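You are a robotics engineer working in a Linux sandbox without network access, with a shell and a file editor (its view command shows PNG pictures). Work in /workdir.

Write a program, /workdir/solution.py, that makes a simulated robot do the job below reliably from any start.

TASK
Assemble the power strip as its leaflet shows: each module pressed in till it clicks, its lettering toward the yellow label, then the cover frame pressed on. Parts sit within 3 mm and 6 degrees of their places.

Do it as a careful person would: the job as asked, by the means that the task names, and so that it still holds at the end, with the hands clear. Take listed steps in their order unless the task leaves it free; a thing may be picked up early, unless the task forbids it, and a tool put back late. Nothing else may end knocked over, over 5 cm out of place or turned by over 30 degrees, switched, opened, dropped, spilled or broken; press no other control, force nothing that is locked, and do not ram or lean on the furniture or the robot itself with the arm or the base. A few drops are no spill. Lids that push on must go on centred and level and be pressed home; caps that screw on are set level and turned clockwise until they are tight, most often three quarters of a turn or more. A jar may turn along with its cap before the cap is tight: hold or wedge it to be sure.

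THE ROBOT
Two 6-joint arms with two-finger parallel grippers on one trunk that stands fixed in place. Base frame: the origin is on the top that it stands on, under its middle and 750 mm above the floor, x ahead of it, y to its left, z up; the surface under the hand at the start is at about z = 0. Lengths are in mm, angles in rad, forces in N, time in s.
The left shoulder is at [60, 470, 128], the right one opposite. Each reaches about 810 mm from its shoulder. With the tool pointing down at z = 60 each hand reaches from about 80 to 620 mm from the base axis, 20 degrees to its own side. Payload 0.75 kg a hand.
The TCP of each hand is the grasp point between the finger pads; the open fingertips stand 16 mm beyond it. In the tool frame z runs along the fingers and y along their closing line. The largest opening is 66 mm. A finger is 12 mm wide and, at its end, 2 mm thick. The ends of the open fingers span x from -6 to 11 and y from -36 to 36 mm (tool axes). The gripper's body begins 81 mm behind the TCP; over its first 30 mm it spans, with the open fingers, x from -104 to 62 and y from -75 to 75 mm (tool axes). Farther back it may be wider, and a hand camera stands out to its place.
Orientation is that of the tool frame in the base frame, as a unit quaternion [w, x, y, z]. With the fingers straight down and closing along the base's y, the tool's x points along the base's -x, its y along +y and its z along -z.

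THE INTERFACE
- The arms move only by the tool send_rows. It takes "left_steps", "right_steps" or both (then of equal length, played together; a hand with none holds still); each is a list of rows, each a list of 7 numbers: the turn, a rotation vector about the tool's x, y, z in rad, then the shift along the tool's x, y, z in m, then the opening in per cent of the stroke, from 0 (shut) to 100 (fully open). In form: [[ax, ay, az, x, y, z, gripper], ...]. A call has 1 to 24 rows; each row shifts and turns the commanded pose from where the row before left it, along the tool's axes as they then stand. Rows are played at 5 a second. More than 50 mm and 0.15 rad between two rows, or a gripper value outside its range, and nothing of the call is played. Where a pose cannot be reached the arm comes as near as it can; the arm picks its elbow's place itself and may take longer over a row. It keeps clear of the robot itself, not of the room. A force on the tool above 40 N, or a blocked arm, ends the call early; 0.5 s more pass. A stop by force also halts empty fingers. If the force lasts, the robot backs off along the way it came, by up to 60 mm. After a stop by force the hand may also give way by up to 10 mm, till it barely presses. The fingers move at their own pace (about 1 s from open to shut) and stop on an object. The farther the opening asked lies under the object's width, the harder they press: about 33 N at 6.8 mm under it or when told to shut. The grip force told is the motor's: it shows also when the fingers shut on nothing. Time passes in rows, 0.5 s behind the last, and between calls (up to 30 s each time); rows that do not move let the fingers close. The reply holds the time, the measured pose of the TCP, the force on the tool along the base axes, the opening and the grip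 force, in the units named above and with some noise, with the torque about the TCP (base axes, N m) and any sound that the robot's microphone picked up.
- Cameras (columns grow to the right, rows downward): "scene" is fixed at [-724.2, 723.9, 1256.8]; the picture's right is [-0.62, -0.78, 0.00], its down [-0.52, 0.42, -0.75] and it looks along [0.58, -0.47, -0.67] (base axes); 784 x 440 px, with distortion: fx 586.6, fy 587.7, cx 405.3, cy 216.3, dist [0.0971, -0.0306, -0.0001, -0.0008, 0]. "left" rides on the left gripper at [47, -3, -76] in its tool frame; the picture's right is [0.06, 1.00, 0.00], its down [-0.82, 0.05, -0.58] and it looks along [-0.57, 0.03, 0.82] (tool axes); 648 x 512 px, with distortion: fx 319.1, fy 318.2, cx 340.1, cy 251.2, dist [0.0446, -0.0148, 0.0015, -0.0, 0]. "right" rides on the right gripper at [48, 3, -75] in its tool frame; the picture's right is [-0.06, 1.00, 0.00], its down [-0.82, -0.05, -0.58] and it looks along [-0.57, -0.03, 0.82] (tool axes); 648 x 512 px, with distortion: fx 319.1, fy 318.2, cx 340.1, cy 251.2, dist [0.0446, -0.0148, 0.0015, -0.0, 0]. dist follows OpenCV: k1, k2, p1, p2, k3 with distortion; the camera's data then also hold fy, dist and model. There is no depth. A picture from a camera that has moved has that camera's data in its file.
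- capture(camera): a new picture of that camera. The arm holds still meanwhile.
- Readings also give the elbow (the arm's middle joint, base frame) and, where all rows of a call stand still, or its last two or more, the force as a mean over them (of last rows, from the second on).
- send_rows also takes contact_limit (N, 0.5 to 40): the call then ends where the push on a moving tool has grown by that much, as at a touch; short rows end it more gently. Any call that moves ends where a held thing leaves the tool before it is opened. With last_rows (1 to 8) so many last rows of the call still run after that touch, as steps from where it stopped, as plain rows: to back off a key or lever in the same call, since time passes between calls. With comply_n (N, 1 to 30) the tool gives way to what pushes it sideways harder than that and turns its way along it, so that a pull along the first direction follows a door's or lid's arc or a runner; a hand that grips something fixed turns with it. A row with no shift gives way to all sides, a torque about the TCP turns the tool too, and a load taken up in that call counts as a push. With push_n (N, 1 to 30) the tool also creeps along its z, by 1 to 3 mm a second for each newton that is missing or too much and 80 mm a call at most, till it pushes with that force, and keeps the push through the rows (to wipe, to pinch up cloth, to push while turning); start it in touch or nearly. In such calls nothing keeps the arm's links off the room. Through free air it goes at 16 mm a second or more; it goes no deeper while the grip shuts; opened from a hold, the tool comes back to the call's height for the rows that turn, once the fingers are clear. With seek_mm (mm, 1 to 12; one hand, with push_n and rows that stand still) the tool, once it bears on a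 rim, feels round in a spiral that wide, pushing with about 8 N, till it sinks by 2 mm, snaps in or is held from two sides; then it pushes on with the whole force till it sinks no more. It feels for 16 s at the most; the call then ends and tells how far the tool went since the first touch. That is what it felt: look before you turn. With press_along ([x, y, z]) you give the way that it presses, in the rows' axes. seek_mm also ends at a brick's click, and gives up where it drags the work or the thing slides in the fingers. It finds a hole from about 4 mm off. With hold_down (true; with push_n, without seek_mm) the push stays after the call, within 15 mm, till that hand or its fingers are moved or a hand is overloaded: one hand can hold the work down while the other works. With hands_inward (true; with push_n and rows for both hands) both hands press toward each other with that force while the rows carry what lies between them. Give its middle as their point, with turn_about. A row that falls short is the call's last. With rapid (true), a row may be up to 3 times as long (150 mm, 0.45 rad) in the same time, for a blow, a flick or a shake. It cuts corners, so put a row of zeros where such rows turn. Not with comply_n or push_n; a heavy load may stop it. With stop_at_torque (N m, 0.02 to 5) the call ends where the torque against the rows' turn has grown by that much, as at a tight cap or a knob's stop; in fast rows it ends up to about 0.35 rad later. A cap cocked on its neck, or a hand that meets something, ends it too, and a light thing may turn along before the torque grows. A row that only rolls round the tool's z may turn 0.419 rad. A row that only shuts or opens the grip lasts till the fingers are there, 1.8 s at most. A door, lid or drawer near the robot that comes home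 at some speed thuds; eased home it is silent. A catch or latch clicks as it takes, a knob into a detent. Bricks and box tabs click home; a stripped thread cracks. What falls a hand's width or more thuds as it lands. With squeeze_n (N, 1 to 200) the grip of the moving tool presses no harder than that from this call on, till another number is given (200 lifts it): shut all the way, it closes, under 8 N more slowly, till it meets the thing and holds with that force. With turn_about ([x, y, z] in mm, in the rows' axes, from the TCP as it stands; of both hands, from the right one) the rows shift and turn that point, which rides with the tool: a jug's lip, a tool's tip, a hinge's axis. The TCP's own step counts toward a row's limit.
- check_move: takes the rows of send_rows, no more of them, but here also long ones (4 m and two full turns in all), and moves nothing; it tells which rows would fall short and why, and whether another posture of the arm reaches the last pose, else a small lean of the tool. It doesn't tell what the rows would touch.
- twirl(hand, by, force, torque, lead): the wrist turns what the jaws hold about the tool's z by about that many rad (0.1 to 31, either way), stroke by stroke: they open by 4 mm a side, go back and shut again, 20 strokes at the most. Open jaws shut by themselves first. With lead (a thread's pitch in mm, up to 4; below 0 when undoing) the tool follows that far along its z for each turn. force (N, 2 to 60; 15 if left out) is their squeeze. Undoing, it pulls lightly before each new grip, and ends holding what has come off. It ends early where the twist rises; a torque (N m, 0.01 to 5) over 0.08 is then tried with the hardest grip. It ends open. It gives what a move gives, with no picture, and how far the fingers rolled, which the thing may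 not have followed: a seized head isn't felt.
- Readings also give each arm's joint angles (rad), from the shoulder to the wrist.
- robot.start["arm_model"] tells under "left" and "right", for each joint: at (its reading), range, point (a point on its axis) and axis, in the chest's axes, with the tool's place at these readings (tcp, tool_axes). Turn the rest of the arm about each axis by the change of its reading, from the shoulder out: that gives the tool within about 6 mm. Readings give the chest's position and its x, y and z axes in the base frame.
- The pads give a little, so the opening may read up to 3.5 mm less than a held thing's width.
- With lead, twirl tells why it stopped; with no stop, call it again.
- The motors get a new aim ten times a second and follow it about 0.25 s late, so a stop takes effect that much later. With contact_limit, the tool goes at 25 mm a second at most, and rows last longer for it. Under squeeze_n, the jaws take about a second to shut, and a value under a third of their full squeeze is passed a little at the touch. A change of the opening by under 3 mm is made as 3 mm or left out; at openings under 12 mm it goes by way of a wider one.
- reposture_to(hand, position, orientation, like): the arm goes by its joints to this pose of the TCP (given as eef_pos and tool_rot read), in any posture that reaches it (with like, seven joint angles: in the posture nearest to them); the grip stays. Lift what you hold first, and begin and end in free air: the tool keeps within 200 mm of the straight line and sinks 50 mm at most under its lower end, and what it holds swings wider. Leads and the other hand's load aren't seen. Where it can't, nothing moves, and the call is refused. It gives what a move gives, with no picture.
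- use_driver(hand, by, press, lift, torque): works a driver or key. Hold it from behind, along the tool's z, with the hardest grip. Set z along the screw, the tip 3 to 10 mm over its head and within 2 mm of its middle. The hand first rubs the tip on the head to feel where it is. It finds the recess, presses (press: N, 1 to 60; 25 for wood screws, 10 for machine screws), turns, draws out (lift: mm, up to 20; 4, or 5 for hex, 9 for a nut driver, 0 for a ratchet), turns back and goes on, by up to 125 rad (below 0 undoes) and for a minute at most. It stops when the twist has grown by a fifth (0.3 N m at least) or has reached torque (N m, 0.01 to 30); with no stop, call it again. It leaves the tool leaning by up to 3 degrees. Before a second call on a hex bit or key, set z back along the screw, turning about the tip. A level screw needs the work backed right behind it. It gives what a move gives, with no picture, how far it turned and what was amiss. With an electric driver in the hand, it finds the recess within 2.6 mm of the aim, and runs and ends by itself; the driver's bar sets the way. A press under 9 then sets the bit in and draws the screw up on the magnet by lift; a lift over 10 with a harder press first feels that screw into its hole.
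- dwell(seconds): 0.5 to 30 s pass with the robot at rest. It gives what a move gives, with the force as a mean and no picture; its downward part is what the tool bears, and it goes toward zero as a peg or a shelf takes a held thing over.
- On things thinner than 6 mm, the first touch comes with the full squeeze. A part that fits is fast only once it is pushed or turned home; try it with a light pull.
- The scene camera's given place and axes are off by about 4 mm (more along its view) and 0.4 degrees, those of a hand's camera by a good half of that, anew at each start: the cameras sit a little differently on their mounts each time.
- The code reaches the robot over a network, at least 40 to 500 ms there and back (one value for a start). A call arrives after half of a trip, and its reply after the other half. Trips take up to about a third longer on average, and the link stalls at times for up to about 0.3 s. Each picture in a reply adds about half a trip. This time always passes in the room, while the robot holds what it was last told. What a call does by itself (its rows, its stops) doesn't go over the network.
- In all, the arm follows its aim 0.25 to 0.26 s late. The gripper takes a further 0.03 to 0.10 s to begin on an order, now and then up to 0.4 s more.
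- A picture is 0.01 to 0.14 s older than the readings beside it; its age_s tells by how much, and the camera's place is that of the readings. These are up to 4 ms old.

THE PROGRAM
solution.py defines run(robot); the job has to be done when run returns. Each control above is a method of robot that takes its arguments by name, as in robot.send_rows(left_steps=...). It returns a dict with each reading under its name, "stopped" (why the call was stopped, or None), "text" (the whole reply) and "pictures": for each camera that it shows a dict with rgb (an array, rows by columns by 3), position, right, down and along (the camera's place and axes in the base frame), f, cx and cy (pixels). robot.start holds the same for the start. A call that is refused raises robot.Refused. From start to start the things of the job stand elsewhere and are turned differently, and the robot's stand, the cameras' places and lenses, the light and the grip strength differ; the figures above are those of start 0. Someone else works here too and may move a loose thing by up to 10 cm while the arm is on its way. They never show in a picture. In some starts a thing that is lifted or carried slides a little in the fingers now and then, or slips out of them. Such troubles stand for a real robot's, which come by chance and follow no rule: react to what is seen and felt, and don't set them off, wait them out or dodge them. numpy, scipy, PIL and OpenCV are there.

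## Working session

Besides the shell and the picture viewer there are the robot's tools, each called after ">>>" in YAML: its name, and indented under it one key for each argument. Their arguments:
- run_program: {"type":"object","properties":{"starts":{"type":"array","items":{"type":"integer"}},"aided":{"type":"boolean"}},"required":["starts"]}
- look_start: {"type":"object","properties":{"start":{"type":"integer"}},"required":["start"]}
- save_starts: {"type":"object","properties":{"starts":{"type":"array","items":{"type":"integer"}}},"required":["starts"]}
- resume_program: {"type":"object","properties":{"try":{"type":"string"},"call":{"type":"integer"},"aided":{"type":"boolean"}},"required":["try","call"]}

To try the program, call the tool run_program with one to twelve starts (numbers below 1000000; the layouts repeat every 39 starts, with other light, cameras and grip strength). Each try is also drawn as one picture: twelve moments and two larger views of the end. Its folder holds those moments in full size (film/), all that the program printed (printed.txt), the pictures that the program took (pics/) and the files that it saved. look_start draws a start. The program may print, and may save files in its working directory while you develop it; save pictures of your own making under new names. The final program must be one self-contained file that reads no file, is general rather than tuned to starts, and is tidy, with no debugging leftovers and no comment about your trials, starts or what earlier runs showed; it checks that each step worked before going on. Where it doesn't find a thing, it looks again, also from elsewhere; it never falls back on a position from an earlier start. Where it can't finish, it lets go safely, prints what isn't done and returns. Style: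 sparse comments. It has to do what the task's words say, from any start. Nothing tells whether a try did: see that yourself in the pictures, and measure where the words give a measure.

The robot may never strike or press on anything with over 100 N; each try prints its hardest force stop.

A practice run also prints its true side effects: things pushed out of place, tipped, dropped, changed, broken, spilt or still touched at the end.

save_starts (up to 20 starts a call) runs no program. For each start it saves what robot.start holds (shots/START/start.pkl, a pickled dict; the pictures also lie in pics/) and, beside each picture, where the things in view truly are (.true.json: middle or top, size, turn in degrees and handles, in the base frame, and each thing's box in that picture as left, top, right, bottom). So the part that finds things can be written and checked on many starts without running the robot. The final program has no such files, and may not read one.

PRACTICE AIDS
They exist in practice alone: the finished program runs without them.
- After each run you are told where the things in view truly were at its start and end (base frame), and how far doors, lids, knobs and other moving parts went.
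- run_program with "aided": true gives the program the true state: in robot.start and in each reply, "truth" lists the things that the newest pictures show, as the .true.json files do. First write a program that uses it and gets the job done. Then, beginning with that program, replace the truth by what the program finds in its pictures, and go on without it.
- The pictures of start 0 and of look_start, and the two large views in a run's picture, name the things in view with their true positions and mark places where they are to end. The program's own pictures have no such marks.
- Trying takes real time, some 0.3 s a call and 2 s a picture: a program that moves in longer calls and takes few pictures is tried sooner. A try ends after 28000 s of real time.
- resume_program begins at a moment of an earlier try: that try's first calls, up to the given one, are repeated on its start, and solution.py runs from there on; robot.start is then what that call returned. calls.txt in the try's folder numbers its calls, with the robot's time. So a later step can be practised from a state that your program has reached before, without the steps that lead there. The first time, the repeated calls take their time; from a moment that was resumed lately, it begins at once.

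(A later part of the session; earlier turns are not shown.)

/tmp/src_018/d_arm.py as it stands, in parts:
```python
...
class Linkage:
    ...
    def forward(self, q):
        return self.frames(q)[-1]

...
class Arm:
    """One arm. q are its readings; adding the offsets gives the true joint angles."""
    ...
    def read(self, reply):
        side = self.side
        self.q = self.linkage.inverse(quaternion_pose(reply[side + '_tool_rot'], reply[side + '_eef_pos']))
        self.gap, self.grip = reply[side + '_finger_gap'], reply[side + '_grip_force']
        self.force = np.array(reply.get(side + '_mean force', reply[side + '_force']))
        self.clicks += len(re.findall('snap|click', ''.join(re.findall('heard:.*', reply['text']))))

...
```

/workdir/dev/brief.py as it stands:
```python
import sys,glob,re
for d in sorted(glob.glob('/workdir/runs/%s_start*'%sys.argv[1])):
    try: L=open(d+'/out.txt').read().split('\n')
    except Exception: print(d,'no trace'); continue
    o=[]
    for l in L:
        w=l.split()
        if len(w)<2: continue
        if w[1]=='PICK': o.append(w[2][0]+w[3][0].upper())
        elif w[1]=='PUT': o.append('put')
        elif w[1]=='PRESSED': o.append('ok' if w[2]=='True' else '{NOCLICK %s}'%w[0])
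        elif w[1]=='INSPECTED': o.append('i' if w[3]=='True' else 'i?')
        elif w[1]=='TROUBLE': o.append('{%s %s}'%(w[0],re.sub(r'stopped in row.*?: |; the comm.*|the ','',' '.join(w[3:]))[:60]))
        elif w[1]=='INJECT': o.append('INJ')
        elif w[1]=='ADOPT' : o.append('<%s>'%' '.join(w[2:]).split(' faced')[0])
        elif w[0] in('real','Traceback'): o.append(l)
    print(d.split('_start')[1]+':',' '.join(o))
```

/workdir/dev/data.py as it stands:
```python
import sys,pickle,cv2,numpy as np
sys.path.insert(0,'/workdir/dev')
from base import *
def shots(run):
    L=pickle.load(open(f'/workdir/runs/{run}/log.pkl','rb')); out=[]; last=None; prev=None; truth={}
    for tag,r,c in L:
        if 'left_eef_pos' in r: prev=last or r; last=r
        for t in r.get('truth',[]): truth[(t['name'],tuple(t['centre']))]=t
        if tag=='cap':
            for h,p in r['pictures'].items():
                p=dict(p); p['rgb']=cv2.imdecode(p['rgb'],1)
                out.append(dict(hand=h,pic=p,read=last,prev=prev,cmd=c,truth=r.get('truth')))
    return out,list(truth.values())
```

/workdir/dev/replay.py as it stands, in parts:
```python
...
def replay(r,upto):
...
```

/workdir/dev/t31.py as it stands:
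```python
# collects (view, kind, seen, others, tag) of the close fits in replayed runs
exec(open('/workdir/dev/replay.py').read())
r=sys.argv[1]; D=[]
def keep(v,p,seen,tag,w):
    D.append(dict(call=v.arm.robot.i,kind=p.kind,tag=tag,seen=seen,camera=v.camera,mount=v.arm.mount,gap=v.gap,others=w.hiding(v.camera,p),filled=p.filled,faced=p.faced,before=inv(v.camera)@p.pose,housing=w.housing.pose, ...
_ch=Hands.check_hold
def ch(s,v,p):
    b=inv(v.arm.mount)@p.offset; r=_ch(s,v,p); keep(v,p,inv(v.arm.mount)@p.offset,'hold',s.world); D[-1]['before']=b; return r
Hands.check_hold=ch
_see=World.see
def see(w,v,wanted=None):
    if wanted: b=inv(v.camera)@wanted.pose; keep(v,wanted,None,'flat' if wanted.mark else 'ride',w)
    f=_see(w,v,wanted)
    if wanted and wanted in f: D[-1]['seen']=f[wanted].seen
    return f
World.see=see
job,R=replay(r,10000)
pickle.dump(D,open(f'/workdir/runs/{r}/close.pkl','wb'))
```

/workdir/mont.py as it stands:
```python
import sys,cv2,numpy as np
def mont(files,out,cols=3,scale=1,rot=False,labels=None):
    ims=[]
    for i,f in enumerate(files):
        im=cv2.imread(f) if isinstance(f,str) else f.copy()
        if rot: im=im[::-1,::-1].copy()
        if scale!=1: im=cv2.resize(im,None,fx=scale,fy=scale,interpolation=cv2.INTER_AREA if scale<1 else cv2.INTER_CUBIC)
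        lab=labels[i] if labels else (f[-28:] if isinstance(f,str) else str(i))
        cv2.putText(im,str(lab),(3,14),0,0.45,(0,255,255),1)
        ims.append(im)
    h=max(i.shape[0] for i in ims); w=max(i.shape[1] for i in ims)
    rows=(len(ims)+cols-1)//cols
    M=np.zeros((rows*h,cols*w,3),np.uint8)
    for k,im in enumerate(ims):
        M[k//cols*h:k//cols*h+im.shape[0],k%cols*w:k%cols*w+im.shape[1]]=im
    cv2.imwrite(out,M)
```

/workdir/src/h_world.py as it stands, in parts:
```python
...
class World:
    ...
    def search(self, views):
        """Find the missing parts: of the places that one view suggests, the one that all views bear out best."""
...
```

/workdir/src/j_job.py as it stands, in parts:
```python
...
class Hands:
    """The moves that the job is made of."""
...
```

>>> run_program:
  starts: [1,3,8,9,10,11,12,14]
  aided: true

```text
start 1: the program ran to its end; ended at 688 s after 416 calls; force stops 0; side effects: none; picture: runs/018_start1/film.png
truly, at the start (base frame, mm): strip housing middle [248.0, -54.0, 15.0], turned -86.0 degrees; white socket module middle [142.0, 327.0, 13.0], turned -6.0 degrees; white socket module middle [487.0, -341.0, 13.0], turned 144.0 degrees; orange charger module middle [206.0, -415.0, 13.0], turned 167.0 degrees; white socket module middle [146.0, 39.0, 13.0], turned -80.0 degrees; blue data module middle [171.0, -184.0, 11.0], turned -42.0 degrees; blue data module middle [292.0, 266.0, 11.0], turned 6.0 degrees; cover frame middle [345.0, -31.0, 6.0], turned -92.0 degrees; power strip leaflet middle [526.0, -21.0, 133.0], turned -88.0 degrees
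truly, at the end (base frame, mm): strip housing middle [248.0, -54.0, 15.0], turned -86.0 degrees; white socket module middle [251.0, -98.0, 29.0], turned -86.0 degrees; white socket module middle [245.0, -6.0, 29.0], turned -86.0 degrees; orange charger module middle [248.0, -52.0, 29.0], turned -86.0 degrees; white socket module middle [242.0, 40.0, 30.0], turned -86.0 degrees; blue data module middle [254.0, -133.0, 29.0], turned -86.0 degrees; blue data module middle [255.0, -158.0, 29.0], turned -86.0 degrees; cover frame middle [248.0, -54.0, 36.0], turned -86.0 degrees; tea towel middle [446.0, 465.0, 3.0], its own corners [[320.0, 565.0, 1.0], [319.0, 559.0, 3.0], [327.0, 560.0, 4.0], [330.0, 563.0, 7.0]], 26% lying open
The power strip is assembled.

start 3: the program ran to its end; ended at 788 s after 463 calls; force stops 1, the hardest at 40 N; side effects: none; picture: runs/018_start3/film.png
truly, at the start (base frame, mm): strip housing middle [91.0, 110.0, 15.0], turned 7.0 degrees; white socket module middle [181.0, 254.0, 13.0], turned 136.0 degrees; white socket module middle [-4.0, -203.0, 13.0], turned 140.0 degrees; orange charger module middle [340.0, -192.0, 13.0], turned -159.0 degrees; white socket module middle [13.0, 280.0, 13.0], turned 45.0 degrees; blue data module middle [96.0, -129.0, 11.0], turned -60.0 degrees; blue data module middle [199.0, -146.0, 11.0], turned 16.0 degrees; cover frame middle [267.0, -35.0, 6.0], turned -90.0 degrees; power strip leaflet middle [429.0, 100.0, 133.0], turned -90.0 degrees; tea towel middle [346.0, 465.0, 3.0], its own corners [[220.0, 565.0, 1.0], [219.0, 559.0, 3.0], [227.0, 560.0, 4.0], [230.0, 563.0, 7.0]], 26% lying open
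truly, at the end (base frame, mm): strip housing middle [91.0, 110.0, 15.0], turned 6.0 degrees; white socket module middle [43.0, 104.0, 29.0], turned 6.0 degrees; white socket module middle [135.0, 115.0, 29.0], turned 7.0 degrees; orange charger module middle [89.0, 110.0, 29.0], turned 6.0 degrees; white socket module middle [-2.0, 99.0, 29.0], turned 6.0 degrees; blue data module middle [195.0, 122.0, 29.0], turned 6.0 degrees; blue data module middle [170.0, 119.0, 29.0], turned 7.0 degrees; cover frame middle [91.0, 110.0, 36.0], turned 7.0 degrees; tea towel middle [346.0, 465.0, 3.0], its own corners [[220.0, 565.0, 1.0], [219.0, 559.0, 3.0], [227.0, 560.0, 4.0], [230.0, 563.0, 7.0]], 26% lying open; power strip leaflet middle [429.0, 100.0, 133.0], turned -90.0 degrees
The power strip is assembled.

start 8: the program ran to its end; ended at 610 s after 363 calls; force stops 1, the hardest at 40 N; side effects: none; picture: runs/018_start8/film.png
truly, at the start (base frame, mm): strip housing middle [231.0, -97.0, 15.0], turned -86.0 degrees; white socket module middle [119.0, -171.0, 13.0], turned 8.0 degrees; white socket module middle [120.0, -9.0, 13.0], turned -40.0 degrees; orange charger module middle [316.0, -321.0, 13.0], turned 176.0 degrees; white socket module middle [253.0, 145.0, 13.0], turned 179.0 degrees; blue data module middle [178.0, -323.0, 11.0], turned 1.0 degrees; blue data module middle [164.0, 146.0, 11.0], turned -150.0 degrees; cover frame middle [320.0, -80.0, 6.0], turned -90.0 degrees; power strip leaflet middle [467.0, 66.0, 133.0], turned -90.0 degrees; tea towel middle [396.0, 415.0, 3.0], its own corners [[270.0, 515.0, 1.0], [269.0, 509.0, 3.0], [277.0, 510.0, 4.0], [280.0, 513.0, 7.0]], 26% lying open; used paper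 cup middle [716.0, -176.0, 46.0], turned -111.0 degrees
truly, at the end (base frame, mm): strip housing middle [231.0, -97.0, 15.0], turned -86.0 degrees; white socket module middle [228.0, -49.0, 29.0], turned -86.0 degrees; white socket module middle [224.0, -3.0, 29.0], turned -86.0 degrees; orange charger module middle [231.0, -95.0, 29.0], turned -86.0 degrees; white socket module middle [235.0, -141.0, 29.0], turned -86.0 degrees; blue data module middle [239.0, -201.0, 29.0], turned -86.0 degrees; blue data module middle [237.0, -176.0, 29.0], turned -86.0 degrees; cover frame middle [231.0, -97.0, 36.0], turned -86.0 degrees; tea towel middle [396.0, 415.0, 3.0], its own corners [[270.0, 515.0, 1.0], [269.0, 509.0, 3.0], [277.0, 510.0, 4.0], [280.0, 513.0, 7.0]], 26% lying open
The power strip is assembled.

start 9: the program ran to its end; ended at 679 s after 384 calls; force stops 1, the hardest at 41 N; side effects: none; picture: runs/018_start9/film.png
truly, at the start (base frame, mm): strip housing middle [176.0, -21.0, 15.0], turned -84.0 degrees; white socket module middle [79.0, -166.0, 13.0], turned -115.0 degrees; white socket module middle [163.0, -220.0, 13.0], turned 36.0 degrees; orange charger module middle [273.0, -229.0, 13.0], turned -41.0 degrees; white socket module middle [161.0, 231.0, 13.0], turned 138.0 degrees; blue data module middle [100.0, -330.0, 11.0], turned -62.0 degrees; blue data module middle [56.0, 83.0, 11.0], turned 37.0 degrees; cover frame middle [269.0, 123.0, 6.0], turned -93.0 degrees; power strip leaflet middle [431.0, 103.0, 133.0], turned -87.0 degrees; tea towel middle [346.0, 515.0, 3.0], its own corners [[220.0, 615.0, 1.0], [219.0, 609.0, 3.0], [227.0, 610.0, 4.0], [230.0, 613.0, 7.0]], 26% lying open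; used paper cup middle [669.0, -186.0, 46.0], turned -90.0 degrees; pinched used paper cup middle [679.0, -307.0, 46.0], turned -90.0 degrees
truly, at the end (base frame, mm): strip housing middle [176.0, -21.0, 15.0], turned -84.0 degrees; white socket module middle [180.0, -65.0, 29.0], turned -84.0 degrees; white socket module middle [171.0, 26.0, 29.0], turned -84.0 degrees; orange charger module middle [175.0, -19.0, 29.0], turned -84.0 degrees; white socket module middle [166.0, 72.0, 29.0], turned -84.0 degrees; blue data module middle [184.0, -100.0, 29.0], turned -84.0 degrees; blue data module middle [186.0, -125.0, 29.0], turned -84.0 degrees; cover frame middle [176.0, -21.0, 36.0], turned -84.0 degrees; tea towel middle [346.0, 515.0, 3.0], its own corners [[220.0, 615.0, 1.0], [219.0, 609.0, 3.0], [227.0, 610.0, 4.0], [230.0, 613.0, 7.0]], 26% lying open; power strip leaflet middle [431.0, 103.0, 133.0], turned -87.0 degrees
The power strip is assembled.

start 10: the program ran to its end; ended at 628 s after 393 calls; force stops 1, the hardest at 40 N; side effects: none; picture: runs/018_start10/film.png
truly, at the start (base frame, mm): strip housing middle [144.0, -42.0, 15.0], turned 81.0 degrees; white socket module middle [130.0, 150.0, 13.0], turned -134.0 degrees; white socket module middle [102.0, -328.0, 13.0], turned 69.0 degrees; orange charger module middle [483.0, -224.0, 13.0], turned 4.0 degrees; white socket module middle [272.0, 202.0, 13.0], turned 57.0 degrees; blue data module middle [281.0, -290.0, 11.0], turned -35.0 degrees; blue data module middle [201.0, 165.0, 11.0], turned 169.0 degrees; cover frame middle [291.0, -46.0, 6.0], turned -97.0 degrees; power strip leaflet middle [529.0, 100.0, 133.0], turned -90.0 degrees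; used paper cup middle [769.0, -236.0, 46.0], turned -90.0 degrees; used paper cup middle [766.0, -126.0, 46.0], turned -111.0 degrees; tea towel middle [446.0, 465.0, 3.0], its own corners [[320.0, 565.0, 1.0], [319.0, 559.0, 3.0], [327.0, 560.0, 4.0], [330.0, 563.0, 7.0]], 26% lying open; pinched used paper cup middle [779.0, -357.0, 46.0], turned -90.0 degrees
truly, at the end (base frame, mm): strip housing middle [144.0, -42.0, 15.0], turned 81.0 degrees; white socket module middle [136.0, -90.0, 30.0], turned 81.0 degrees; white socket module middle [130.0, -135.0, 29.0], turned 82.0 degrees; orange charger module middle [143.0, -44.0, 29.0], turned 81.0 degrees; white socket module middle [150.0, 1.0, 29.0], turned 81.0 degrees; blue data module middle [159.0, 61.0, 29.0], turned 81.0 degrees; blue data module middle [155.0, 36.0, 29.0], turned 81.0 degrees; cover frame middle [144.0, -42.0, 36.0], turned 81.0 degrees; tea towel middle [446.0, 465.0, 3.0], its own corners [[320.0, 565.0, 1.0], [319.0, 559.0, 3.0], [327.0, 560.0, 4.0], [330.0, 563.0, 7.0]], 26% lying open
The power strip is assembled.

start 11: the program ran to its end; ended at 657 s after 363 calls; force stops 0; side effects: none; picture: runs/018_start11/film.png
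truly, at the start (base frame, mm): strip housing middle [163.0, -233.0, 15.0], turned 170.0 degrees; white socket module middle [192.0, 143.0, 13.0], turned 130.0 degrees; white socket module middle [266.0, -344.0, 13.0], turned -104.0 degrees; orange charger module middle [130.0, -45.0, 13.0], turned 4.0 degrees; white socket module middle [290.0, 276.0, 13.0], turned -134.0 degrees; blue data module middle [450.0, -275.0, 11.0], turned -180.0 degrees; blue data module middle [355.0, 191.0, 11.0], turned 105.0 degrees; cover frame middle [280.0, 5.0, 6.0], turned -89.0 degrees; power strip leaflet middle [529.0, 76.0, 133.0], turned -87.0 degrees
truly, at the end (base frame, mm): strip housing middle [163.0, -233.0, 15.0], turned 170.0 degrees; white socket module middle [210.0, -241.0, 29.0], turned 170.0 degrees; white socket module middle [255.0, -250.0, 29.0], turned 169.0 degrees; orange charger module middle [165.0, -233.0, 29.0], turned 170.0 degrees; white socket module middle [119.0, -225.0, 29.0], turned 170.0 degrees; blue data module middle [60.0, -214.0, 29.0], turned 170.0 degrees; blue data module middle [84.0, -219.0, 29.0], turned 170.0 degrees; cover frame middle [163.0, -233.0, 36.0], turned 170.0 degrees; tea towel middle [446.0, 465.0, 3.0], its own corners [[319.0, 565.0, 1.0], [319.0, 559.0, 3.0], [327.0, 560.0, 4.0], [330.0, 563.0, 7.0]], 26% lying open
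The power strip is assembled.

start 12: the program ran to its end; ended at 594 s after 399 calls; force stops 2, the hardest at 42 N; side effects: none; picture: runs/018_start12/film.png
truly, at the start (base frame, mm): strip housing middle [272.0, -32.0, 15.0], turned -79.0 degrees; white socket module middle [85.0, -69.0, 13.0], turned -5.0 degrees; white socket module middle [175.0, -334.0, 13.0], turned -103.0 degrees; orange charger module middle [174.0, -264.0, 13.0], turned 56.0 degrees; white socket module middle [97.0, 27.0, 13.0], turned 174.0 degrees; blue data module middle [457.0, -284.0, 11.0], turned -93.0 degrees; blue data module middle [145.0, -125.0, 11.0], turned -98.0 degrees; cover frame middle [379.0, -108.0, 6.0], turned -90.0 degrees; tea towel middle [446.0, 415.0, 3.0], its own corners [[319.0, 515.0, 1.0], [319.0, 509.0, 3.0], [327.0, 510.0, 4.0], [330.0, 513.0, 7.0]], 26% lying open
truly, at the end (base frame, mm): strip housing middle [272.0, -32.0, 15.0], turned -79.0 degrees; white socket module middle [254.0, 61.0, 29.0], turned -79.0 degrees; white socket module middle [263.0, 15.0, 29.0], turned -79.0 degrees; orange charger module middle [272.0, -30.0, 29.0], turned -79.0 degrees; white socket module middle [281.0, -75.0, 29.0], turned -79.0 degrees; blue data module middle [292.0, -134.0, 29.0], turned -79.0 degrees; blue data module middle [288.0, -110.0, 29.0], turned -79.0 degrees; cover frame middle [272.0, -32.0, 36.0], turned -79.0 degrees; tea towel middle [446.0, 415.0, 3.0], its own corners [[319.0, 515.0, 1.0], [319.0, 509.0, 3.0], [327.0, 510.0, 4.0], [330.0, 513.0, 7.0]], 26% lying open
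The power strip is assembled.

start 14: the program ran to its end; ended at 833 s after 442 calls; force stops 0; side effects: none; picture: runs/018_start14/film.png
truly, at the start (base frame, mm): strip housing middle [169.0, -44.0, 15.0], turned 109.0 degrees; white socket module middle [332.0, 200.0, 13.0], turned -66.0 degrees; white socket module middle [258.0, -419.0, 13.0], turned -168.0 degrees; orange charger module middle [433.0, -309.0, 13.0], turned -2.0 degrees; white socket module middle [226.0, 352.0, 13.0], turned 145.0 degrees; blue data module middle [409.0, -240.0, 11.0], turned 29.0 degrees; blue data module middle [232.0, 154.0, 11.0], turned 111.0 degrees; cover frame middle [351.0, -70.0, 6.0], turned -88.0 degrees; power strip leaflet middle [520.0, 90.0, 133.0], turned -89.0 degrees; tea towel middle [446.0, 465.0, 3.0], its own corners [[320.0, 565.0, 1.0], [319.0, 559.0, 3.0], [327.0, 560.0, 4.0], [330.0, 563.0, 7.0]], 26% lying open
truly, at the end (base frame, mm): strip housing middle [169.0, -44.0, 15.0], turned 109.0 degrees; white socket module middle [154.0, -3.0, 29.0], turned 109.0 degrees; white socket module middle [200.0, -133.0, 29.0], turned 109.0 degrees; orange charger module middle [169.0, -46.0, 30.0], turned 110.0 degrees; white socket module middle [185.0, -90.0, 29.0], turned 109.0 degrees; blue data module middle [134.0, 54.0, 29.0], turned 109.0 degrees; blue data module middle [143.0, 31.0, 29.0], turned 109.0 degrees; cover frame middle [169.0, -44.0, 36.0], turned 109.0 degrees; tea towel middle [446.0, 465.0, 3.0], its own corners [[320.0, 565.0, 1.0], [319.0, 559.0, 3.0], [327.0, 560.0, 4.0], [330.0, 563.0, 7.0]], 26% lying open
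The power strip is assembled.
```

```bash
cd /workdir && python dev/brief.py 018
```

```text
1: wL ok wL {#90 left arm fell short} wR ok wL put wR ok oR ok bR put {#250 right arm fell short} put {#253 right arm fell short} put {#256 right arm fell short} <housing [251. -53. 15.] lean 0 up 2> put {#266 right arm fell short} put bR ok bL put bR ok cR ok real 675 cpu 127
10: wR ok wL ok wL {NOCLICK #141} ok oR ok bL {#244 blue module does not go in} put bR ok bR put bR ok cR ok real 651 cpu 120
11: wR ok wR ok wL put wR ok oR ok i bL put bR ok bR put bR ok cR ok real 628 cpu 110
12: wL {NOCLICK #92} ok wR ok wR ok oR ok bR put bR {NOCLICK #287} ok bR put bR ok cR ok real 634 cpu 120
14: wR ok wL {#81 housing has moved} {#88 housing has moved} ok wL ok oR {#166 orange module is not where it was} <orange [ 394. -395. 13.] lean 0 up 2> oR ok i bL put bL {#275 blue module does not go in} put bR ok bR put bR put bR ok cR ok real 724 cpu 132
3: wL ok wL ok wR ok oR put oL ok i bR put bL ok bR put bL put bL {#372 blue module does not go in} put bL ok cL ok real 700 cpu 117
8: wL ok wR ok wL ok oR ok i bL put bR ok bR put bR ok cR ok real 635 cpu 119
9: wL ok wR ok wR ok oR ok i? bR put i? bR {NOCLICK #259} ok i? bL put i bR ok cL ok real 651 cpu 122
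```

View /workdir/runs/018_start14/film.png

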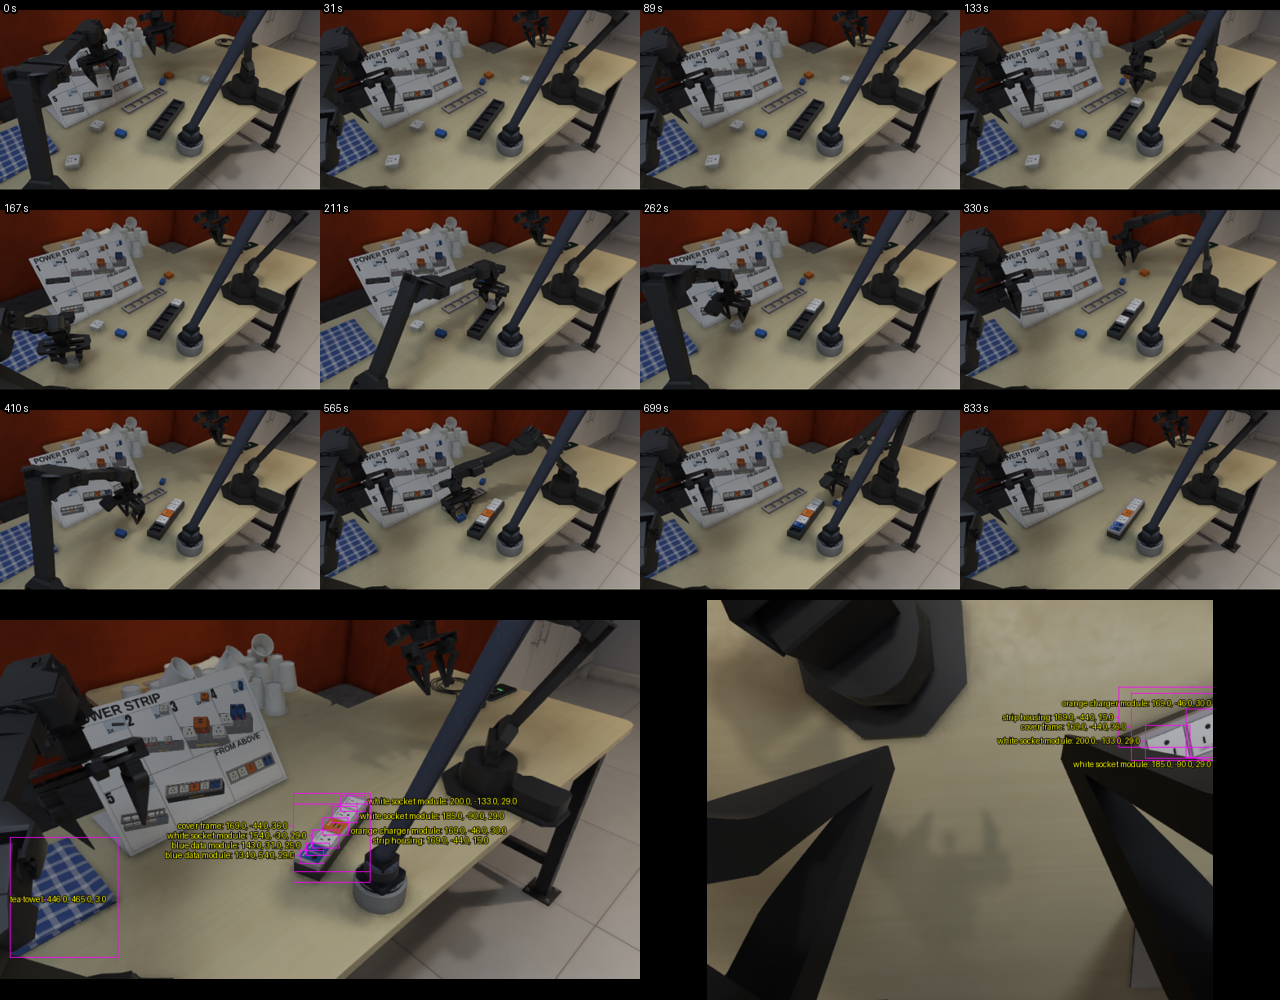

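```bash
cd /workdir && cat > dev/seg.py <<'E'
import sys,re
run,a,b=sys.argv[1],int(sys.argv[2]),int(sys.argv[3])
n=0
for l in open('/workdir/runs/%s/out.txt'%run.replace('_','_start')).read().split('\n'):
    m=re.search(r'#(\d+)',l)
    if m: n=int(m.group(1))
    if a<=n<=b: print(l[:int(sys.argv[4]) if len(sys.argv)>4 else 210])
E
python dev/seg.py 018_1 78 100 330; echo; python dev/seg.py 018_1 240 275 330
```

```text
   #82 l None ['heard: snap'] F [ 1.59 -2.52 14.58] z 60.4
   bear 18 F [ 2. -3. 15.] z 60.4
#83 PRESSED True
#83 PICK white left [145. 325.  13.] tilt 0.0 faced True
   #86 see w0.86 b0.75
   #88 see w0.86 b0.75
   #90 l fell short ["left hand out of reach, approached as far as the arm can: row 1 (row 1: the arm would meet the robot's body; short by 10.0 mm and 0.017 rad)"] F [-0.4 -0.3  4.6] z 48.3
#90 TROUBLE Failed the left arm fell short
#91 PICK white right [ 487. -345.   13.] tilt 0.0 faced True
   #95 see h0.78 w0.75 b0.81
   #97 see h0.83 w0.84 b0.82

   #240 see h0.79 b0.76
   #242 see h0.81 b0.92
   #248 hold True [ 0.  -0.1  0.3  1.  -0.1  2.3] gap 40.9 rel [ 33.9 -85.1  34.3 119.  -86.4  46.7] ('bl', 171, -179, 61, -89, 90)
#248 PUT blue [ 250. -280.   13.] tilt 38.0
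   #250 r fell short ["right hand out of reach, approached as far as the arm can: row 14 (row 14: the arm would meet the robot's body; short by 4.0 mm and 0.017 rad)"] F [ 5.9  4.3 -0.2] z 71.1
#250 TROUBLE Failed the right arm fell short
#252 PUT blue [ 250. -280.   13.] tilt 38.0
   #253 r fell short ["right hand out of reach, approached as far as the arm can: row 1 (row 1: the arm would meet the robot's body; short by 8.0 mm and 0.0 rad)"] F [ 0.6 -1.3  4.7] z 72.3
#253 TROUBLE Failed the right arm fell short
#255 PUT blue [ 250. -280.   13.] tilt 38.0
   #256 r fell short ["right hand out of reach, approached as far as the arm can: row 1 (row 1: the arm would meet the robot's body; short by 9.0 mm and 0.0 rad)"] F [ 0.1 -2.8  4.3] z 73.5
#256 TROUBLE Failed the right arm fell short
#258 FIND housing
   #262 see c0.89
   #262 ADOPT housing [251. -53.  15.] lean 0 up 2 faced True ['0.71'] ('st', 248, -54, 15, -86, 0)
   #262 search 1 missing []
#262 PUT blue [ 250. -280.   13.] tilt 38.0
   #265 hold True [ 0.  -0.   0.1 -0.1 -0.   0.1] gap 40.9 rel [  0.5   0.7 -31.8 222.6 -18.2  46.7] ('bl', 245, -276, 60, -118, 1)
   #266 r fell short ["right hand out of reach, approached as far as the arm can: row 1 (row 1: the arm would meet the robot's body; short by 14.0 mm and 0.017 rad)"] F [5.7 3.3 1.3] z 73.3
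#266 TROUBLE Failed the right arm fell short
#268 PUT blue [ 290. -340.   13.] tilt 38.0
   #273 hold True [0.1 0.  0.  0.  0.  0. ] gap 40.9 rel [  0.2   0.  -94.1 287.9  21.5  41.9] ('bl', 289, -337, 55, -180, 0)
```

```bash
cd /workdir && python dev/seg.py 018_14 68 100; echo; python dev/seg.py 018_14 250 277
```

```text
   #68 see w0.77 w0.84
   #70 see w0.80 w0.77
   #76 hold True [-0.3 -0.2  0.   0.7 -0.3  0.8] gap 40.7 rel [  -0.4    0.4   35.4  352.9 -186.    50.2] ('wh', 226, 351, 63, 145, 1)
#76 INSERT white 1 tilt 12.0
   #78 hold True [-0.1 -0.3  0.1  0.2  0.   0.2] gap 40.7 rel [ -0.3  -1.6  -0.2 -46.5   1.3  53.8] ('wh', 181, -87, 67, 109, 1)
   #78 see h0.75
   #81 hold True [-0.  -0.1  0.   0.1  0.   0.1] gap 40.7 rel [ -0.3  -0.4   0.2 -49.4  -2.2  37.2] ('wh', 186, -88, 51, 110, 0)
   #81 see h0.74
#81 TROUBLE Failed the housing has moved
#83 INSERT white 1 tilt 13.0
   #85 hold True [ 0.   0.1  0.  -0.1 -0.  -0.1] gap 40.7 rel [ -0.    0.3   0.1 -48.7   0.4  64.6] ('wh', 169, -44, 78, 110, 1)
   #85 see h0.94
   #88 hold True [ 0.1  0.2 -0.   0.1  0.   0.2] gap 40.7 rel [  0.1   0.3  -0.4 -50.8   0.1  41.4] ('wh', 170, -49, 55, 109, 0)
   #88 see h0.76
#88 TROUBLE Failed the housing has moved
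#90 INSERT white 1 tilt 12.0
   #92 hold True [-0.1 -0.2  0.  -0.1 -0.  -0.2] gap 40.7 rel [ -0.1   0.2   0.2 -48.2  -0.6  63.6] ('wh', 185, -91, 78, 109, 0)
   #92 see h0.93 c0.85
   #95 hold True [ 0.1 -0.2 -0.   0.1 -0.   0.1] gap 40.7 rel [ -0.1  -0.9   0.  -47.9  -0.7  38.6] ('wh', 185, -90, 53, 109, 0)
   #95 see h0.89
   #99 hold True [-0.  -0.1 -0.   0.1  0.1  0.1] gap 40.7 rel [ -0.3   0.2  -0.  -49.2  -1.   25.9] ('wh', 186, -91, 41, 109, 1)
   #99 see h0.82

   #252 hold True [ 0.   0.1 -0.   0.1 -0.   0.2] gap 40.7 rel [ 0.1  0.2 -0.3 77.4  0.9 26.3] ('bl', 143, 29, 41, 109, 1)
   #252 see h0.71
   #255 hold True [-0.   0.3 -0.1  0.   0.   0.1] gap 40.7 rel [ 0.2  0.5 -0.5 77.3  0.2 39.6] ('bl', 143, 29, 54, 109, 1)
   #255 see h0.73
   #259 hold True [ 0.1  0.1  0.1  0.1 -0.   0.2] gap 40.7 rel [-0.1  0.2  0.2 77.2  1.3 26.9] ('bl', 142, 29, 41, 109, 1)
   #259 see h0.71
   #262 hold True [-0.1  0.1  0.  -0.1  0.  -0.2] gap 40.7 rel [-0.1  0.4  0.2 76.5  1.2 41.9] ('bl', 142, 28, 56, 109, 1)
   #262 see h0.73
   #266 hold True [ 0.1  0.  -0.   0.1 -0.1  0.2] gap 40.7 rel [-0.2  0.   0.1 78.3 -0.5 25.5] ('bl', 144, 30, 40, 109, 1)
   #266 see h0.71
   #269 hold True [-0.2  0.  -0.  -0.   0.  -0.1] gap 40.7 rel [-0.2  0.2 -0.1 77.2  0.2 40. ] ('bl', 143, 29, 54, 109, 1)
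   #269 see h0.73
   #273 hold True [-0.  -0.   0.   0.1  0.   0.1] gap 40.7 rel [-0.1  0.   0.3 77.8 -0.6 25.9] ('bl', 144, 30, 40, 109, 1)
   #273 see h0.71
#275 TROUBLE Failed the blue module does not go in
#277 PUT blue [250.  40.  13.] tilt 1.0
```

```bash
cd /workdir && cat dev/t30.py dev/replay.py dev/lib.py
```

```text
exec(open('/workdir/dev/replay.py').read())
r=sys.argv[1]; ims=[]; want=list(map(int,sys.argv[2:]))
_see=World.see
def see(w,v,wanted=None):
    i=v.arm.robot.i; on=i in want and getattr(v,'shown',0)==0
    if on:
        v.shown=1; im=bgr(v)
        for p in w.placed(): draw(v,p.model,inv(v.camera)@p.pose,im,1,(0,0,255),w.hiding(v.camera,p))
        if wanted: print(i,'in view',w.in_view(v,wanted,wanted.pose),wanted.pose[:3,3])
    f=_see(w,v,wanted)
    if on:
        for p,x in f.items(): draw(v,p.model,x.seen,im,1,(0,255,0),w.hiding(v.camera,p))
        ims.append((i,im)); print(i,[(p.kind,round(float(x.quality),2),x.count) for p,x in f.items()],np.degrees([a.offsets for a in w.arms]).round(1).tolist())
    return f
World.see=see
job,R=replay(r,max(want))
mont([m for _,m in ims],'/workdir/v/a.png',min(len(ims),3),1,labels=[i for i,_ in ims])
"""Replays a logged run through the current code till the calls differ; then gives the job's state."""
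exec(open('/workdir/dev/lib.py').read())
class Done(BaseException): pass
class Replay:
    class Refused(Exception): pass
    def __init__(s,run,upto): s.L=load(run); s.start=unpack(s.L[0][2]); s.i=0; s.upto=upto
    def __getattr__(s,name):
        def call(**kw):
            s.i+=1
            if s.i>s.upto or s.L[s.i][0]!=name: raise Done()
            return unpack(s.L[s.i][2])
        return call
def replay(r,upto):
    R=Replay(r,upto); box=[]; init=Job.__init__
    def keep(s,robot): init(s,robot); box.append(s)
    Job.__init__=keep
    try: run(R)
    except Done: pass
    Job.__init__=init
    if R.i<=upto: print('diverged at',R.i)
    return box[0],R
def view_at(job,R,i):
    kw,r=R.L[i][1:]; arm=job.arms[kw['camera']=='right']; R.i=i-1; R.upto=i; return arm.look()
def show(job,v,s=1.0):
    im=bgr(v,s); W=job.world
    for p in W.placed(): draw(v,p.model,inv(v.camera)@p.pose,im,s,others=W.hiding(v.camera,p))
    return im
import sys,glob,pickle
exec(''.join(open(f).read() for f in sorted(glob.glob('/workdir/src/[a-z]_*.py'))))
sys.path.insert(0,'/workdir'); sys.path.insert(0,'/workdir/dev')
from mont import mont
from data import shots
np.set_printoptions(precision=2,suppress=True,linewidth=170)
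def bgr(v,s=1): return cv2.resize((255*(v.rgb[...,::-1]/255.)**.6).astype(np.uint8),None,fx=s,fy=s,interpolation=cv2.INTER_CUBIC)
def draw(v,model,seen,im=None,s=1,col=(0,0,255),others=()):
    if im is None: im=bgr(v,s)
    i=v.visible(model,seen,others)
    for x,y in (v.project(apply(seen,model.points[i]))+.5)*s-.5: cv2.circle(im,(int(round(x)),int(round(y))),1 if s>1.5 else 0,col,-1)
    return im
def tpose(t):
    T=shift(*t['centre'])@turn('z',t['yaw'])
    return T@turn('y',90) if t['tilt'] else T
def kind(t):
    return {'st':'housing','wh':'white','or':'orange','bl':'blue','co':'cover','po':'leaflet'}.get(t['name'][:2])
import json
class FakeRobot:
    def __init__(s,st): s.start=pickle.load(open(f'/workdir/shots/{st}/start.pkl','rb'))
def layout(st):
    T={}
    for c in ['scene','left','right']:
        for t in json.load(open(f'/workdir/shots/{st}/pics/000_{c}.true.json'))['things']:
            if 'size' in t and kind(t): T[(t['name'],tuple(t['centre']))]=t
    return list(T.values())
def leaflet_foot(t): return shift(*t['centre'][:2],0)@turn('z',t['yaw']+90)@shift(-96.5,0,0)
def unpack(r):
    r=dict(r)
    if r.get('pictures'): r['pictures']={c:{k:(cv2.imdecode(v,1) if k=='rgb' else v) for k,v in p.items()} for c,p in r['pictures'].items()}
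    return r
def load(run): return pickle.load(open(f'/workdir/runs/{run}/log.pkl','rb'))
def views(run):
    "arms and the hand views of a logged run"
    L=load(run)
    class R: start=unpack(L[0][2])
    arms={s:Arm(R,s) for s in ('left','right')}; V=[]
    for i,(n,kw,r) in enumerate(L):
        if 'left_eef_pos' in r:
            for a in arms.values(): a.read(r)
        if n=='capture' and kw['camera']!='scene':
            R.capture=staticmethod(lambda camera: unpack(r)); v=arms[kw['camera']].look(); v.call=i; v.truth=r.get('truth'); V.append(v)
    return list(arms.values()),V
RUNS8=[f'008_start{s}' for s in (0,1,3,5,8,11,13,15,22,25,26,27)]
def commands(run):
    "per send_rows call: index, side, commanded joints (end), measured joints, reply, kwargs"
    L=load(run)
    class R: start=unpack(L[0][2])
    arms={s:Arm(R,s) for s in ('left','right')}; C={s:a.linkage.forward(a.q) for s,a in arms.items()}; out=[]
    for i,(n,kw,r) in enumerate(L):
        if n=='capture' and kw['camera']!='scene':
            a=arms[kw['camera']]; p=r['pictures'][a.side]; u,_,v=np.linalg.svd(np.c_[p['right'],p['down'],p['along']])
            out.append((i,a.side,a.linkage.inverse(C[a.side]),a.linkage.inverse(pose(u@v,p['position'])@inv(a.given_mount)),None,None))
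        if n!='send_rows': continue
        s='left' if 'left_steps' in kw else 'right'; a=arms[s]; a.read(r)
        for row in kw[s+'_steps']: C[s]=C[s]@from_vec(np.r_[row[:3],np.array(row[3:6])*1000])
        if r['stopped'] or 'push_n' in kw or 'commanded pose is now' in r['text']: C[s]=a.linkage.forward(a.q)
        out.append((i,s,a.linkage.inverse(C[s]),a.q,r,kw))
    return out
def pic(run,i,s=1):
    r=unpack(load(run)[i][2]); return bgr(View(list(r['pictures'].values())[0]),s)
def caps(run): return [i for i,(n,_,_) in enumerate(load(run)) if n=='capture']
def close(runs,pick):
    "close views with their fits (dev/t31.py)"
    out=[]
    for r in runs:
        L=load(r)
        for d in pickle.load(open(f'/workdir/runs/{r}/close.pkl','rb')):
            if pick(d):
                rep=unpack(L[d['call']][2]); v=View(list(rep['pictures'].values())[0]); v.mask_fingers(inv(d['mount']),d['gap']); v.truth=rep.get('truth'); d['run']=r; out.append((v,d))
    return out
R16=[f'016_start{s}' for s in (0,1,3,5,6,7)]
```

```bash
cd /workdir && python dev/seg.py 018_14 238 252; echo; python dev/seg.py 018_10 212 246; echo; python dev/seg.py 018_3 340 374
```

```text
   #243 hold True [-0.3  0.2  0.1 -0.4  0.7 -2. ] gap 40.7 rel [  -0.4    0.    39.4   92.7 -239.9   44. ] ('bl', 365, 120, 61, 149, 0)
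#243 INSERT blue 4 tilt 0.0
   #245 hold True [ 0.  -0.1  0.1  0.2  0.   0.3] gap 40.7 rel [-0.4 -0.5 -0.1 79.2  0.1 61.3] ('bl', 143, 31, 76, 109, 1)
   #245 see h0.74
   #248 hold True [-0.   0.3  0.1  0.1  0.   0.1] gap 40.7 rel [-0.4  0.6  0.2 77.9  0.1 40.2] ('bl', 143, 30, 55, 109, 0)
   #248 see h0.73
   #252 hold True [ 0.   0.1 -0.   0.1 -0.   0.2] gap 40.7 rel [ 0.1  0.2 -0.3 77.4  0.9 26.3] ('bl', 143, 29, 41, 109, 1)
   #252 see h0.71

   #214 hold True [-0.  -0.   0.1  0.   0.1  0.4] gap 40.7 rel [ 0.1  0.2  0.1 79.1  0.4 62.9] ('bl', 157, 38, 76, 82, 0)
   #214 see h0.81 c0.69
   #217 hold True [-0.1 -0.4 -0.1 -0.2  0.2 -0.8] gap 40.7 rel [-0.6 -0.1 -0.1 78.  -0.  40.4] ('bl', 156, 36, 55, 81, 0)
   #217 see h0.86 c0.68
   #221 hold True [ 0.1  0.3  0.   0.2 -0.1  0.7] gap 40.7 rel [ 0.2  0.9  0.1 77.5  1.6 27.5] ('bl', 154, 35, 41, 82, 1)
   #221 see h0.85 c0.70
   #224 hold True [-0.1 -0.3 -0.  -0.2  0.1 -0.7] gap 40.7 rel [-0.2  0.7 -0.3 75.4  2.5 41.7] ('bl', 152, 33, 56, 81, 1)
   #224 see h0.86 c0.73
   #228 hold True [ 0.  -0.1  0.   0.  -0.3  0.1] gap 40.7 rel [ 0.1  0.1  0.1 77.8  0.5 25.7] ('bl', 155, 36, 40, 82, 0)
   #228 see h0.83 c0.76
   #231 hold True [-0.   0.1  0.1  0.1  0.1  0.3] gap 40.7 rel [ 0.   0.6 -0.1 77.   2.7 40.8] ('bl', 152, 35, 55, 81, 1)
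   #231 see h0.85 c0.72
   #235 hold True [-0.  -0.1 -0.  -0.1  0.  -0.3] gap 40.7 rel [-0.3  0.4  0.1 77.8 -0.8 26.1] ('bl', 156, 35, 41, 81, 1)
   #235 see h0.84 c0.79
   #238 hold True [-0.1 -0.1 -0.1 -0.1  0.1 -0.3] gap 40.7 rel [-0.1 -0.   0.2 76.8  0.  38.2] ('bl', 155, 34, 53, 82, 0)
   #238 see h0.86 c0.80
   #242 hold True [ 0.  -0.1  0.1 -0.  -0.1 -0. ] gap 40.7 rel [ 0.4  0.5  0.2 77.4 -0.8 25.9] ('bl', 156, 35, 41, 82, 1)
   #242 see h0.84 c0.80
#244 TROUBLE Failed the blue module does not go in
#246 PUT blue [210. -80.  13.] tilt 39.0

   #340 hold True [ 0.   0.2  0.3 -0.6  0.   0.1] gap 40.8 rel [ -0.7   0.2 143.6 166.  109.7  48.3] ('bl', 242, 239, 63, 150, 0)
#340 INSERT blue 5 tilt 0.0
   #342 hold True [-0.1 -0.2 -0.2  0.1 -0.1  0.3] gap 40.8 rel [  0.2  -0.   -0.8 104.2   2.3  61.7] ('bl', 194, 123, 76, 6, 0)
   #342 see h0.79
   #345 hold True [ 0.2 -0.   0.1  0.3  0.   0.6] gap 40.8 rel [  0.1  -0.2   0.2 105.6   4.1  39.4] ('bl', 195, 125, 53, 7, 0)
   #345 see h0.76
   #349 hold True [ 0.1 -0.1  0.1 -0.2 -0.  -0.4] gap 40.8 rel [ -0.1  -0.3   0.4 104.8   5.1  28.7] ('bl', 194, 126, 43, 7, 0)
   #349 see h0.73
   #352 hold True [ 0.  -0.1 -0.1  0.   0.   0.1] gap 40.8 rel [ -0.   -0.4  -0.1 105.8   3.8  38.8] ('bl', 195, 125, 53, 6, 0)
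   #352 see h0.75
   #356 hold True [ 0.   0.1  0.   0.1 -0.   0.2] gap 40.8 rel [ -0.1  -0.3   0.3 104.7   4.2  28.9] ('bl', 194, 125, 43, 7, 0)
   #356 see h0.74
   #359 hold True [-0.   0.  -0.  -0.   0.1  0.1] gap 40.8 rel [ -0.3   0.1  -0.3 105.8   2.3  39.4] ('bl', 195, 123, 54, 6, 1)
   #359 see h0.76
   #363 hold True [ 0.1  0.1  0.1  0.  -0.1  0. ] gap 40.8 rel [  0.2  -0.1   0.1 104.5   5.   28.6] ('bl', 194, 126, 43, 7, 0)
   #363 see h0.74
   #366 hold True [-0.1 -0.1 -0.1 -0.1  0.1 -0.1] gap 40.8 rel [ -0.2  -0.1  -0.3 105.    2.3  39.2] ('bl', 194, 124, 54, 6, 0)
   #366 see h0.76
   #370 hold True [ 0.1  0.1  0.1  0.  -0.   0. ] gap 40.8 rel [  0.2   0.1   0.9 104.7   4.9  28.6] ('bl', 194, 126, 43, 7, 0)
   #370 see h0.74
#372 TROUBLE Failed the blue module does not go in
#374 PUT blue [190. 320.  13.] tilt 0.0
```

```bash
cd /workdir && cat > dev/t36.py <<'E'
exec(open('/workdir/dev/replay.py').read())
r,a,b=sys.argv[1],int(sys.argv[2]),int(sys.argv[3])
_f=Arm.follow
def follow(s,postures,touch=False):
    q0,lag0=s.q.copy(),s.lag.copy(); res=_f(s,postures,touch); i=s.robot.i
    if a<=i<=b:
        goal=postures[-1]; H=JOB[0].world.housing.pose
        e=(s.tool-s.linkage.forward(goal+s.offsets))[:3,3]@H[:3,:3]
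        print(i,'touch' if touch else '     ','step',((goal-q0)*1000).round(0),'lag0',(lag0*1000).round(0),'err',((s.q-goal)*1000).round(1),'mm',e.round(1),'F',s.force.round())
    return res
Arm.follow=follow
JOB=[]; _i=Hands.__init__
def ini(s,robot): _i(s,robot); JOB.append(s)
Hands.__init__=ini
job,R=replay(r,b); print([x.q for x in job.arms])
E
export OMP_NUM_THREADS=1; (python dev/t36.py 018_start3 341 364 > /tmp/a.txt &  python dev/t36.py 018_start14 244 267 > /tmp/b.txt; wait); cat /tmp/a.txt; echo; cat /tmp/b.txt
```

```text
341       step [-302.  208. -314.    2.  107. 2204.] lag0 [ 3. -9. -9. -1.  4. -2.] err [-1.6  4.  -3.8 -1.1  6.4  6. ] mm [-0.8 -0.  -0.5] F [-4.  9. -1.]
343       step [  1.  20.  27.   0. -55. -12.] lag0 [ -3.  16. -15.   0.   5.  -3.] err [-4.2 -1.5  1.6  0.9  2.8  4. ] mm [-1.6  0.6  0.1] F [ 0. -1.  4.]
344       step [  4.  12.  10.  -1. -25.  -4.] lag0 [ 0. 12.  6. -1. -4. -4.] err [ 0.1 -0.1  2.5 -0.7 -1.5 -3.4] mm [-0.2  0.5 -0.6] F [ 0. -1.  4.]
346       step [ -1.  13.   0.  -4. -18.   4.] lag0 [-1. 17. -3. -2.  1. -4.] err [ 0.1  1.4 -8.1 -0.3  1.   5.7] mm [ 0.6 -2.4  1.6] F [-0. -0.  4.]
347       step [ -0.   3.  13.   0. -10.  -6.] lag0 [-2. 10. -2. -2. -3.  1.] err [-0.2 -2.3  9.1  1.8 -5.3 -4.5] mm [-0.3  2.  -1.5] F [ 0. -1.  4.]
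348 touch step [  0.  17.   3.  -2. -21.   4.] lag0 [-1. 11.  6. -2. -1. -1.] err [  0.4 -16.1  -0.3   0.7  16.   -9.2] mm [-0.2  2.   6.1] F [-3.  7. 21.]
350       step [  0. -26. -25.  -0.  51.   0.] lag0 [ -2.  33.  -2.  -5. -15.   5.] err [-0.6  1.5  1.  -2.5 -3.4 -3. ] mm [-0.6 -0.4 -0.8] F [ 1. -2. -7.]
351       step [-0. 19. -9.  0. -9. 10.] lag0 [ -1. -12.  -8.  -0.   4.   2.] err [ 0.6 -0.9  2.3  2.2 -1.4  0.1] mm [ 0.5  0.6 -0.3] F [-3.  8.  1.]
353       step [ -1.  14.  -2.  -7. -13.   2.] lag0 [ -3.  18. -18.  -3.   2.   0.] err [-0.8  2.6 -9.1  2.   3.7 -0.9] mm [ 0.7 -2.2  1.4] F [-2.  5.  2.]
354       step [  1.   2.  14.  -2. -13.   1.] lag0 [-1. 10. -6. -3. -4.  1.] err [ 1.2 -1.1 10.  -5.2 -3.3  5.8] mm [-1.2  2.6 -2.2] F [-0.  0.  4.]
355 touch step [ -1.  15.   2.   5. -23.  -6.] lag0 [-2. 11.  6. -1. -1. -1.] err [ -3.8 -13.3  -3.1   6.7  15.5 -14.8] mm [-0.5  1.   5.7] F [-3.  8. 18.]
357       step [  0. -26. -25.  -0.  51.   0.] lag0 [  0.  31.  -1.  -4. -15.   8.] err [-1.9  3.2 -3.2  1.6  0.4 -4.2] mm [-0.2 -0.9 -0.3] F [ 1. -2. -7.]
358       step [  4.  16.  -3.  -8. -12.  15.] lag0 [  2. -12.  -6.  -2.   2.   2.] err [ 1.9  1.6 -1.8 -1.8 -0.8  6.7] mm [ 0.6 -0.6 -0.1] F [-4.  7.  0.]
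360       step [ -6.  14.  -0.   5. -11. -14.] lag0 [ -1.  17. -16.  -2.   2.  -2.] err [  4.3  -1.6 -10.6  -1.3   2.8   3.3] mm [ 2.2 -2.7  3.4] F [-0.  1.  4.]
361       step [ -4.   6.  15.   1. -12.  -3.] lag0 [-2. 12. -6.  2. -4. -4.] err [-2.2 -4.  14.4  4.1 -3.2 -6.4] mm [-1.2  4.  -2.3] F [0. 0. 4.]
362 touch step [  2.  18.  -2.  -4. -23.   6.] lag0 [-0. 12.  6.  1. -1. -1.] err [ -1.9 -12.9  -4.3   3.4  22.6  -5.8] mm [-0.7  2.   5.9] F [-5. 11. 19.]
364       step [  0. -26. -25.  -0.  51.   0.] lag0 [ -0.  31.  -1.  -3. -20.   5.] err [-1.1 -1.3 -1.7 -3.8 -2.   2.4] mm [-0.8 -1.3  0.9] F [ 1. -3. -6.]
[array([-1.16,  0.14,  1.92, -0.07,  1.11,  1.81]), array([ 0.51, -0.47,  1.94,  0.23,  2.  ,  0.56])]

244       step [-528.  -68.   46.   -6.   24.  162.] lag0 [ -0. -13.  -5.   1.   1.  -4.] err [-4.3  2.7 -1.9  6.9  6.2 -2.2] mm [ 0.9  0.5 -0.7] F [  3. -16.  -2.]
246       step [ -0.  11.  32.  -2. -52.  -1.] lag0 [ -1. -17.  14.  -2.  -0.   3.] err [-1.4 -0.  -4.8  4.2  3.7 -1. ] mm [-0.7 -0.   1.4] F [ 1. -2.  5.]
247       step [  1.   8.  17.  -4. -24.   1.] lag0 [ 0. 11.  8. -2. -4.  2.] err [-0.9 -5.7  7.5  2.9 -7.1 -6.5] mm [ 0.5 -0.2  0.5] F [ 0. -2.  5.]
249       step [ 1. 11.  2. -6. -4.  7.] lag0 [ 1.  6. 13. -3. -5.  2.] err [-2.1  4.8  6.2  2.6 -6.9 -6.4] mm [ 0.9  0.3 -3.9] F [-0.  3.  2.]
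250       step [ 2. -1. -1. -3. -2.  6.] lag0 [ 2. 10.  6. -2. -1.  2.] err [-2.   1.1  2.4  2.6  0.4 -3.7] mm [ 1.   0.3 -1.2] F [-1.  7.  1.]
251 touch step [  2.  10.  10.  -3. -24.   4.] lag0 [ 2.  8.  3. -2. -1.  2.] err [ 0.6 -3.3 -6.6 -5.   9.7  5.9] mm [-0.3  0.7  3.3] F [-0. -1.  9.]
253       step [  0. -19. -26.   0.  45.  -0.] lag0 [ -0.  10.  19.   1. -14.  -5.] err [ 1.   6.7 -5.7 -2.7  5.6  2.4] mm [-0.3  0.1 -1.4] F [-1. -1. -7.]
254       step [ -3.  -8.  16.   7. -15.  -9.] lag0 [ -1. -12.  -6.   2.   1.  -2.] err [ 2.2  0.5  0.6 -5.5 -1.3 10.8] mm [-0.1  0.  -0.4] F [  3. -16.  -1.]
256       step [ -3.   7.   7.   5.  -6. -13.] lag0 [ -3. -15.  13.   2.  -4.  -3.] err [ 2.  -4.7  2.8  0.7 -2.2  0.6] mm [-0.  -1.1  1.3] F [-0. -0.  4.]
257       step [-2.  8.  2. -1. -6. -1.] lag0 [-2. 12.  6.  2. -1. -3.] err [ 0.2  0.7 -1.3  5.4  0.7 -3.1] mm [-0.4 -1.1  0. ] F [ 0. -1.  4.]
258 touch step [ -0.  10.  14.  -5. -24.   3.] lag0 [-2. 11.  7. -2. -3.  1.] err [-2.9 -4.6 -7.5  1.  10.9 -6.7] mm [-0.3  1.2  4.2] F [0. 2. 8.]
260       step [  0. -19. -26.   0.  45.  -0.] lag0 [  0.  10.  22.  -3. -17.   8.] err [-1.4 -0.5  4.9 -0.3 -3.3 -1.5] mm [ 0.9  0.5 -1.2] F [-0. -1. -7.]
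261       step [  3.  -1.   9.  -0. -10.   7.] lag0 [  2. -11.  -8.  -2.   4.   2.] err [-2.6 -0.9 -7.5 -1.1  5.9 -6.1] mm [-0.9  1.6  2.5] F [  2. -13.  -1.]
263       step [  1.   4.  20.   1. -19.   5.] lag0 [ -0. -14.  13.  -2.  -5.   1.] err [-1.6 -6.6 12.3  1.4 -9.1  3. ] mm [ 1.6  0.2 -0.4] F [ 1. -3.  5.]
264       step [ 2. 10. -8. -1.  1. -3.] lag0 [ 2. 11.  6. -2. -1.  1.] err [ 0.4  4.8 -4.6 -0.   3.4  1. ] mm [-0.5 -0.1 -0.9] F [-2.  9.  0.]
265 touch step [ -0.   6.  17.  -0. -27.  -1.] lag0 [ 1. 10. -6. -2. -2. -2.] err [ 0.1 -4.4 -2.8  0.1  8.1 -2.5] mm [ 0.4 -0.1  2.8] F [-0. -1. 11.]
267       step [  0. -20. -25.   0.  45.  -0.] lag0 [ -0.  11.  16.  -3. -13.  -0.] err [-1.1  7.3 -1.9 -2.6  0.9 -3. ] mm [ 0.1  1.  -2.8] F [ 0. -1. -7.]
[array([-1.4 ,  0.42,  1.5 ,  0.02,  1.24, -0.15]), array([ 0.51, -0.47,  1.92,  0.19,  2.  ,  0.58])]
```

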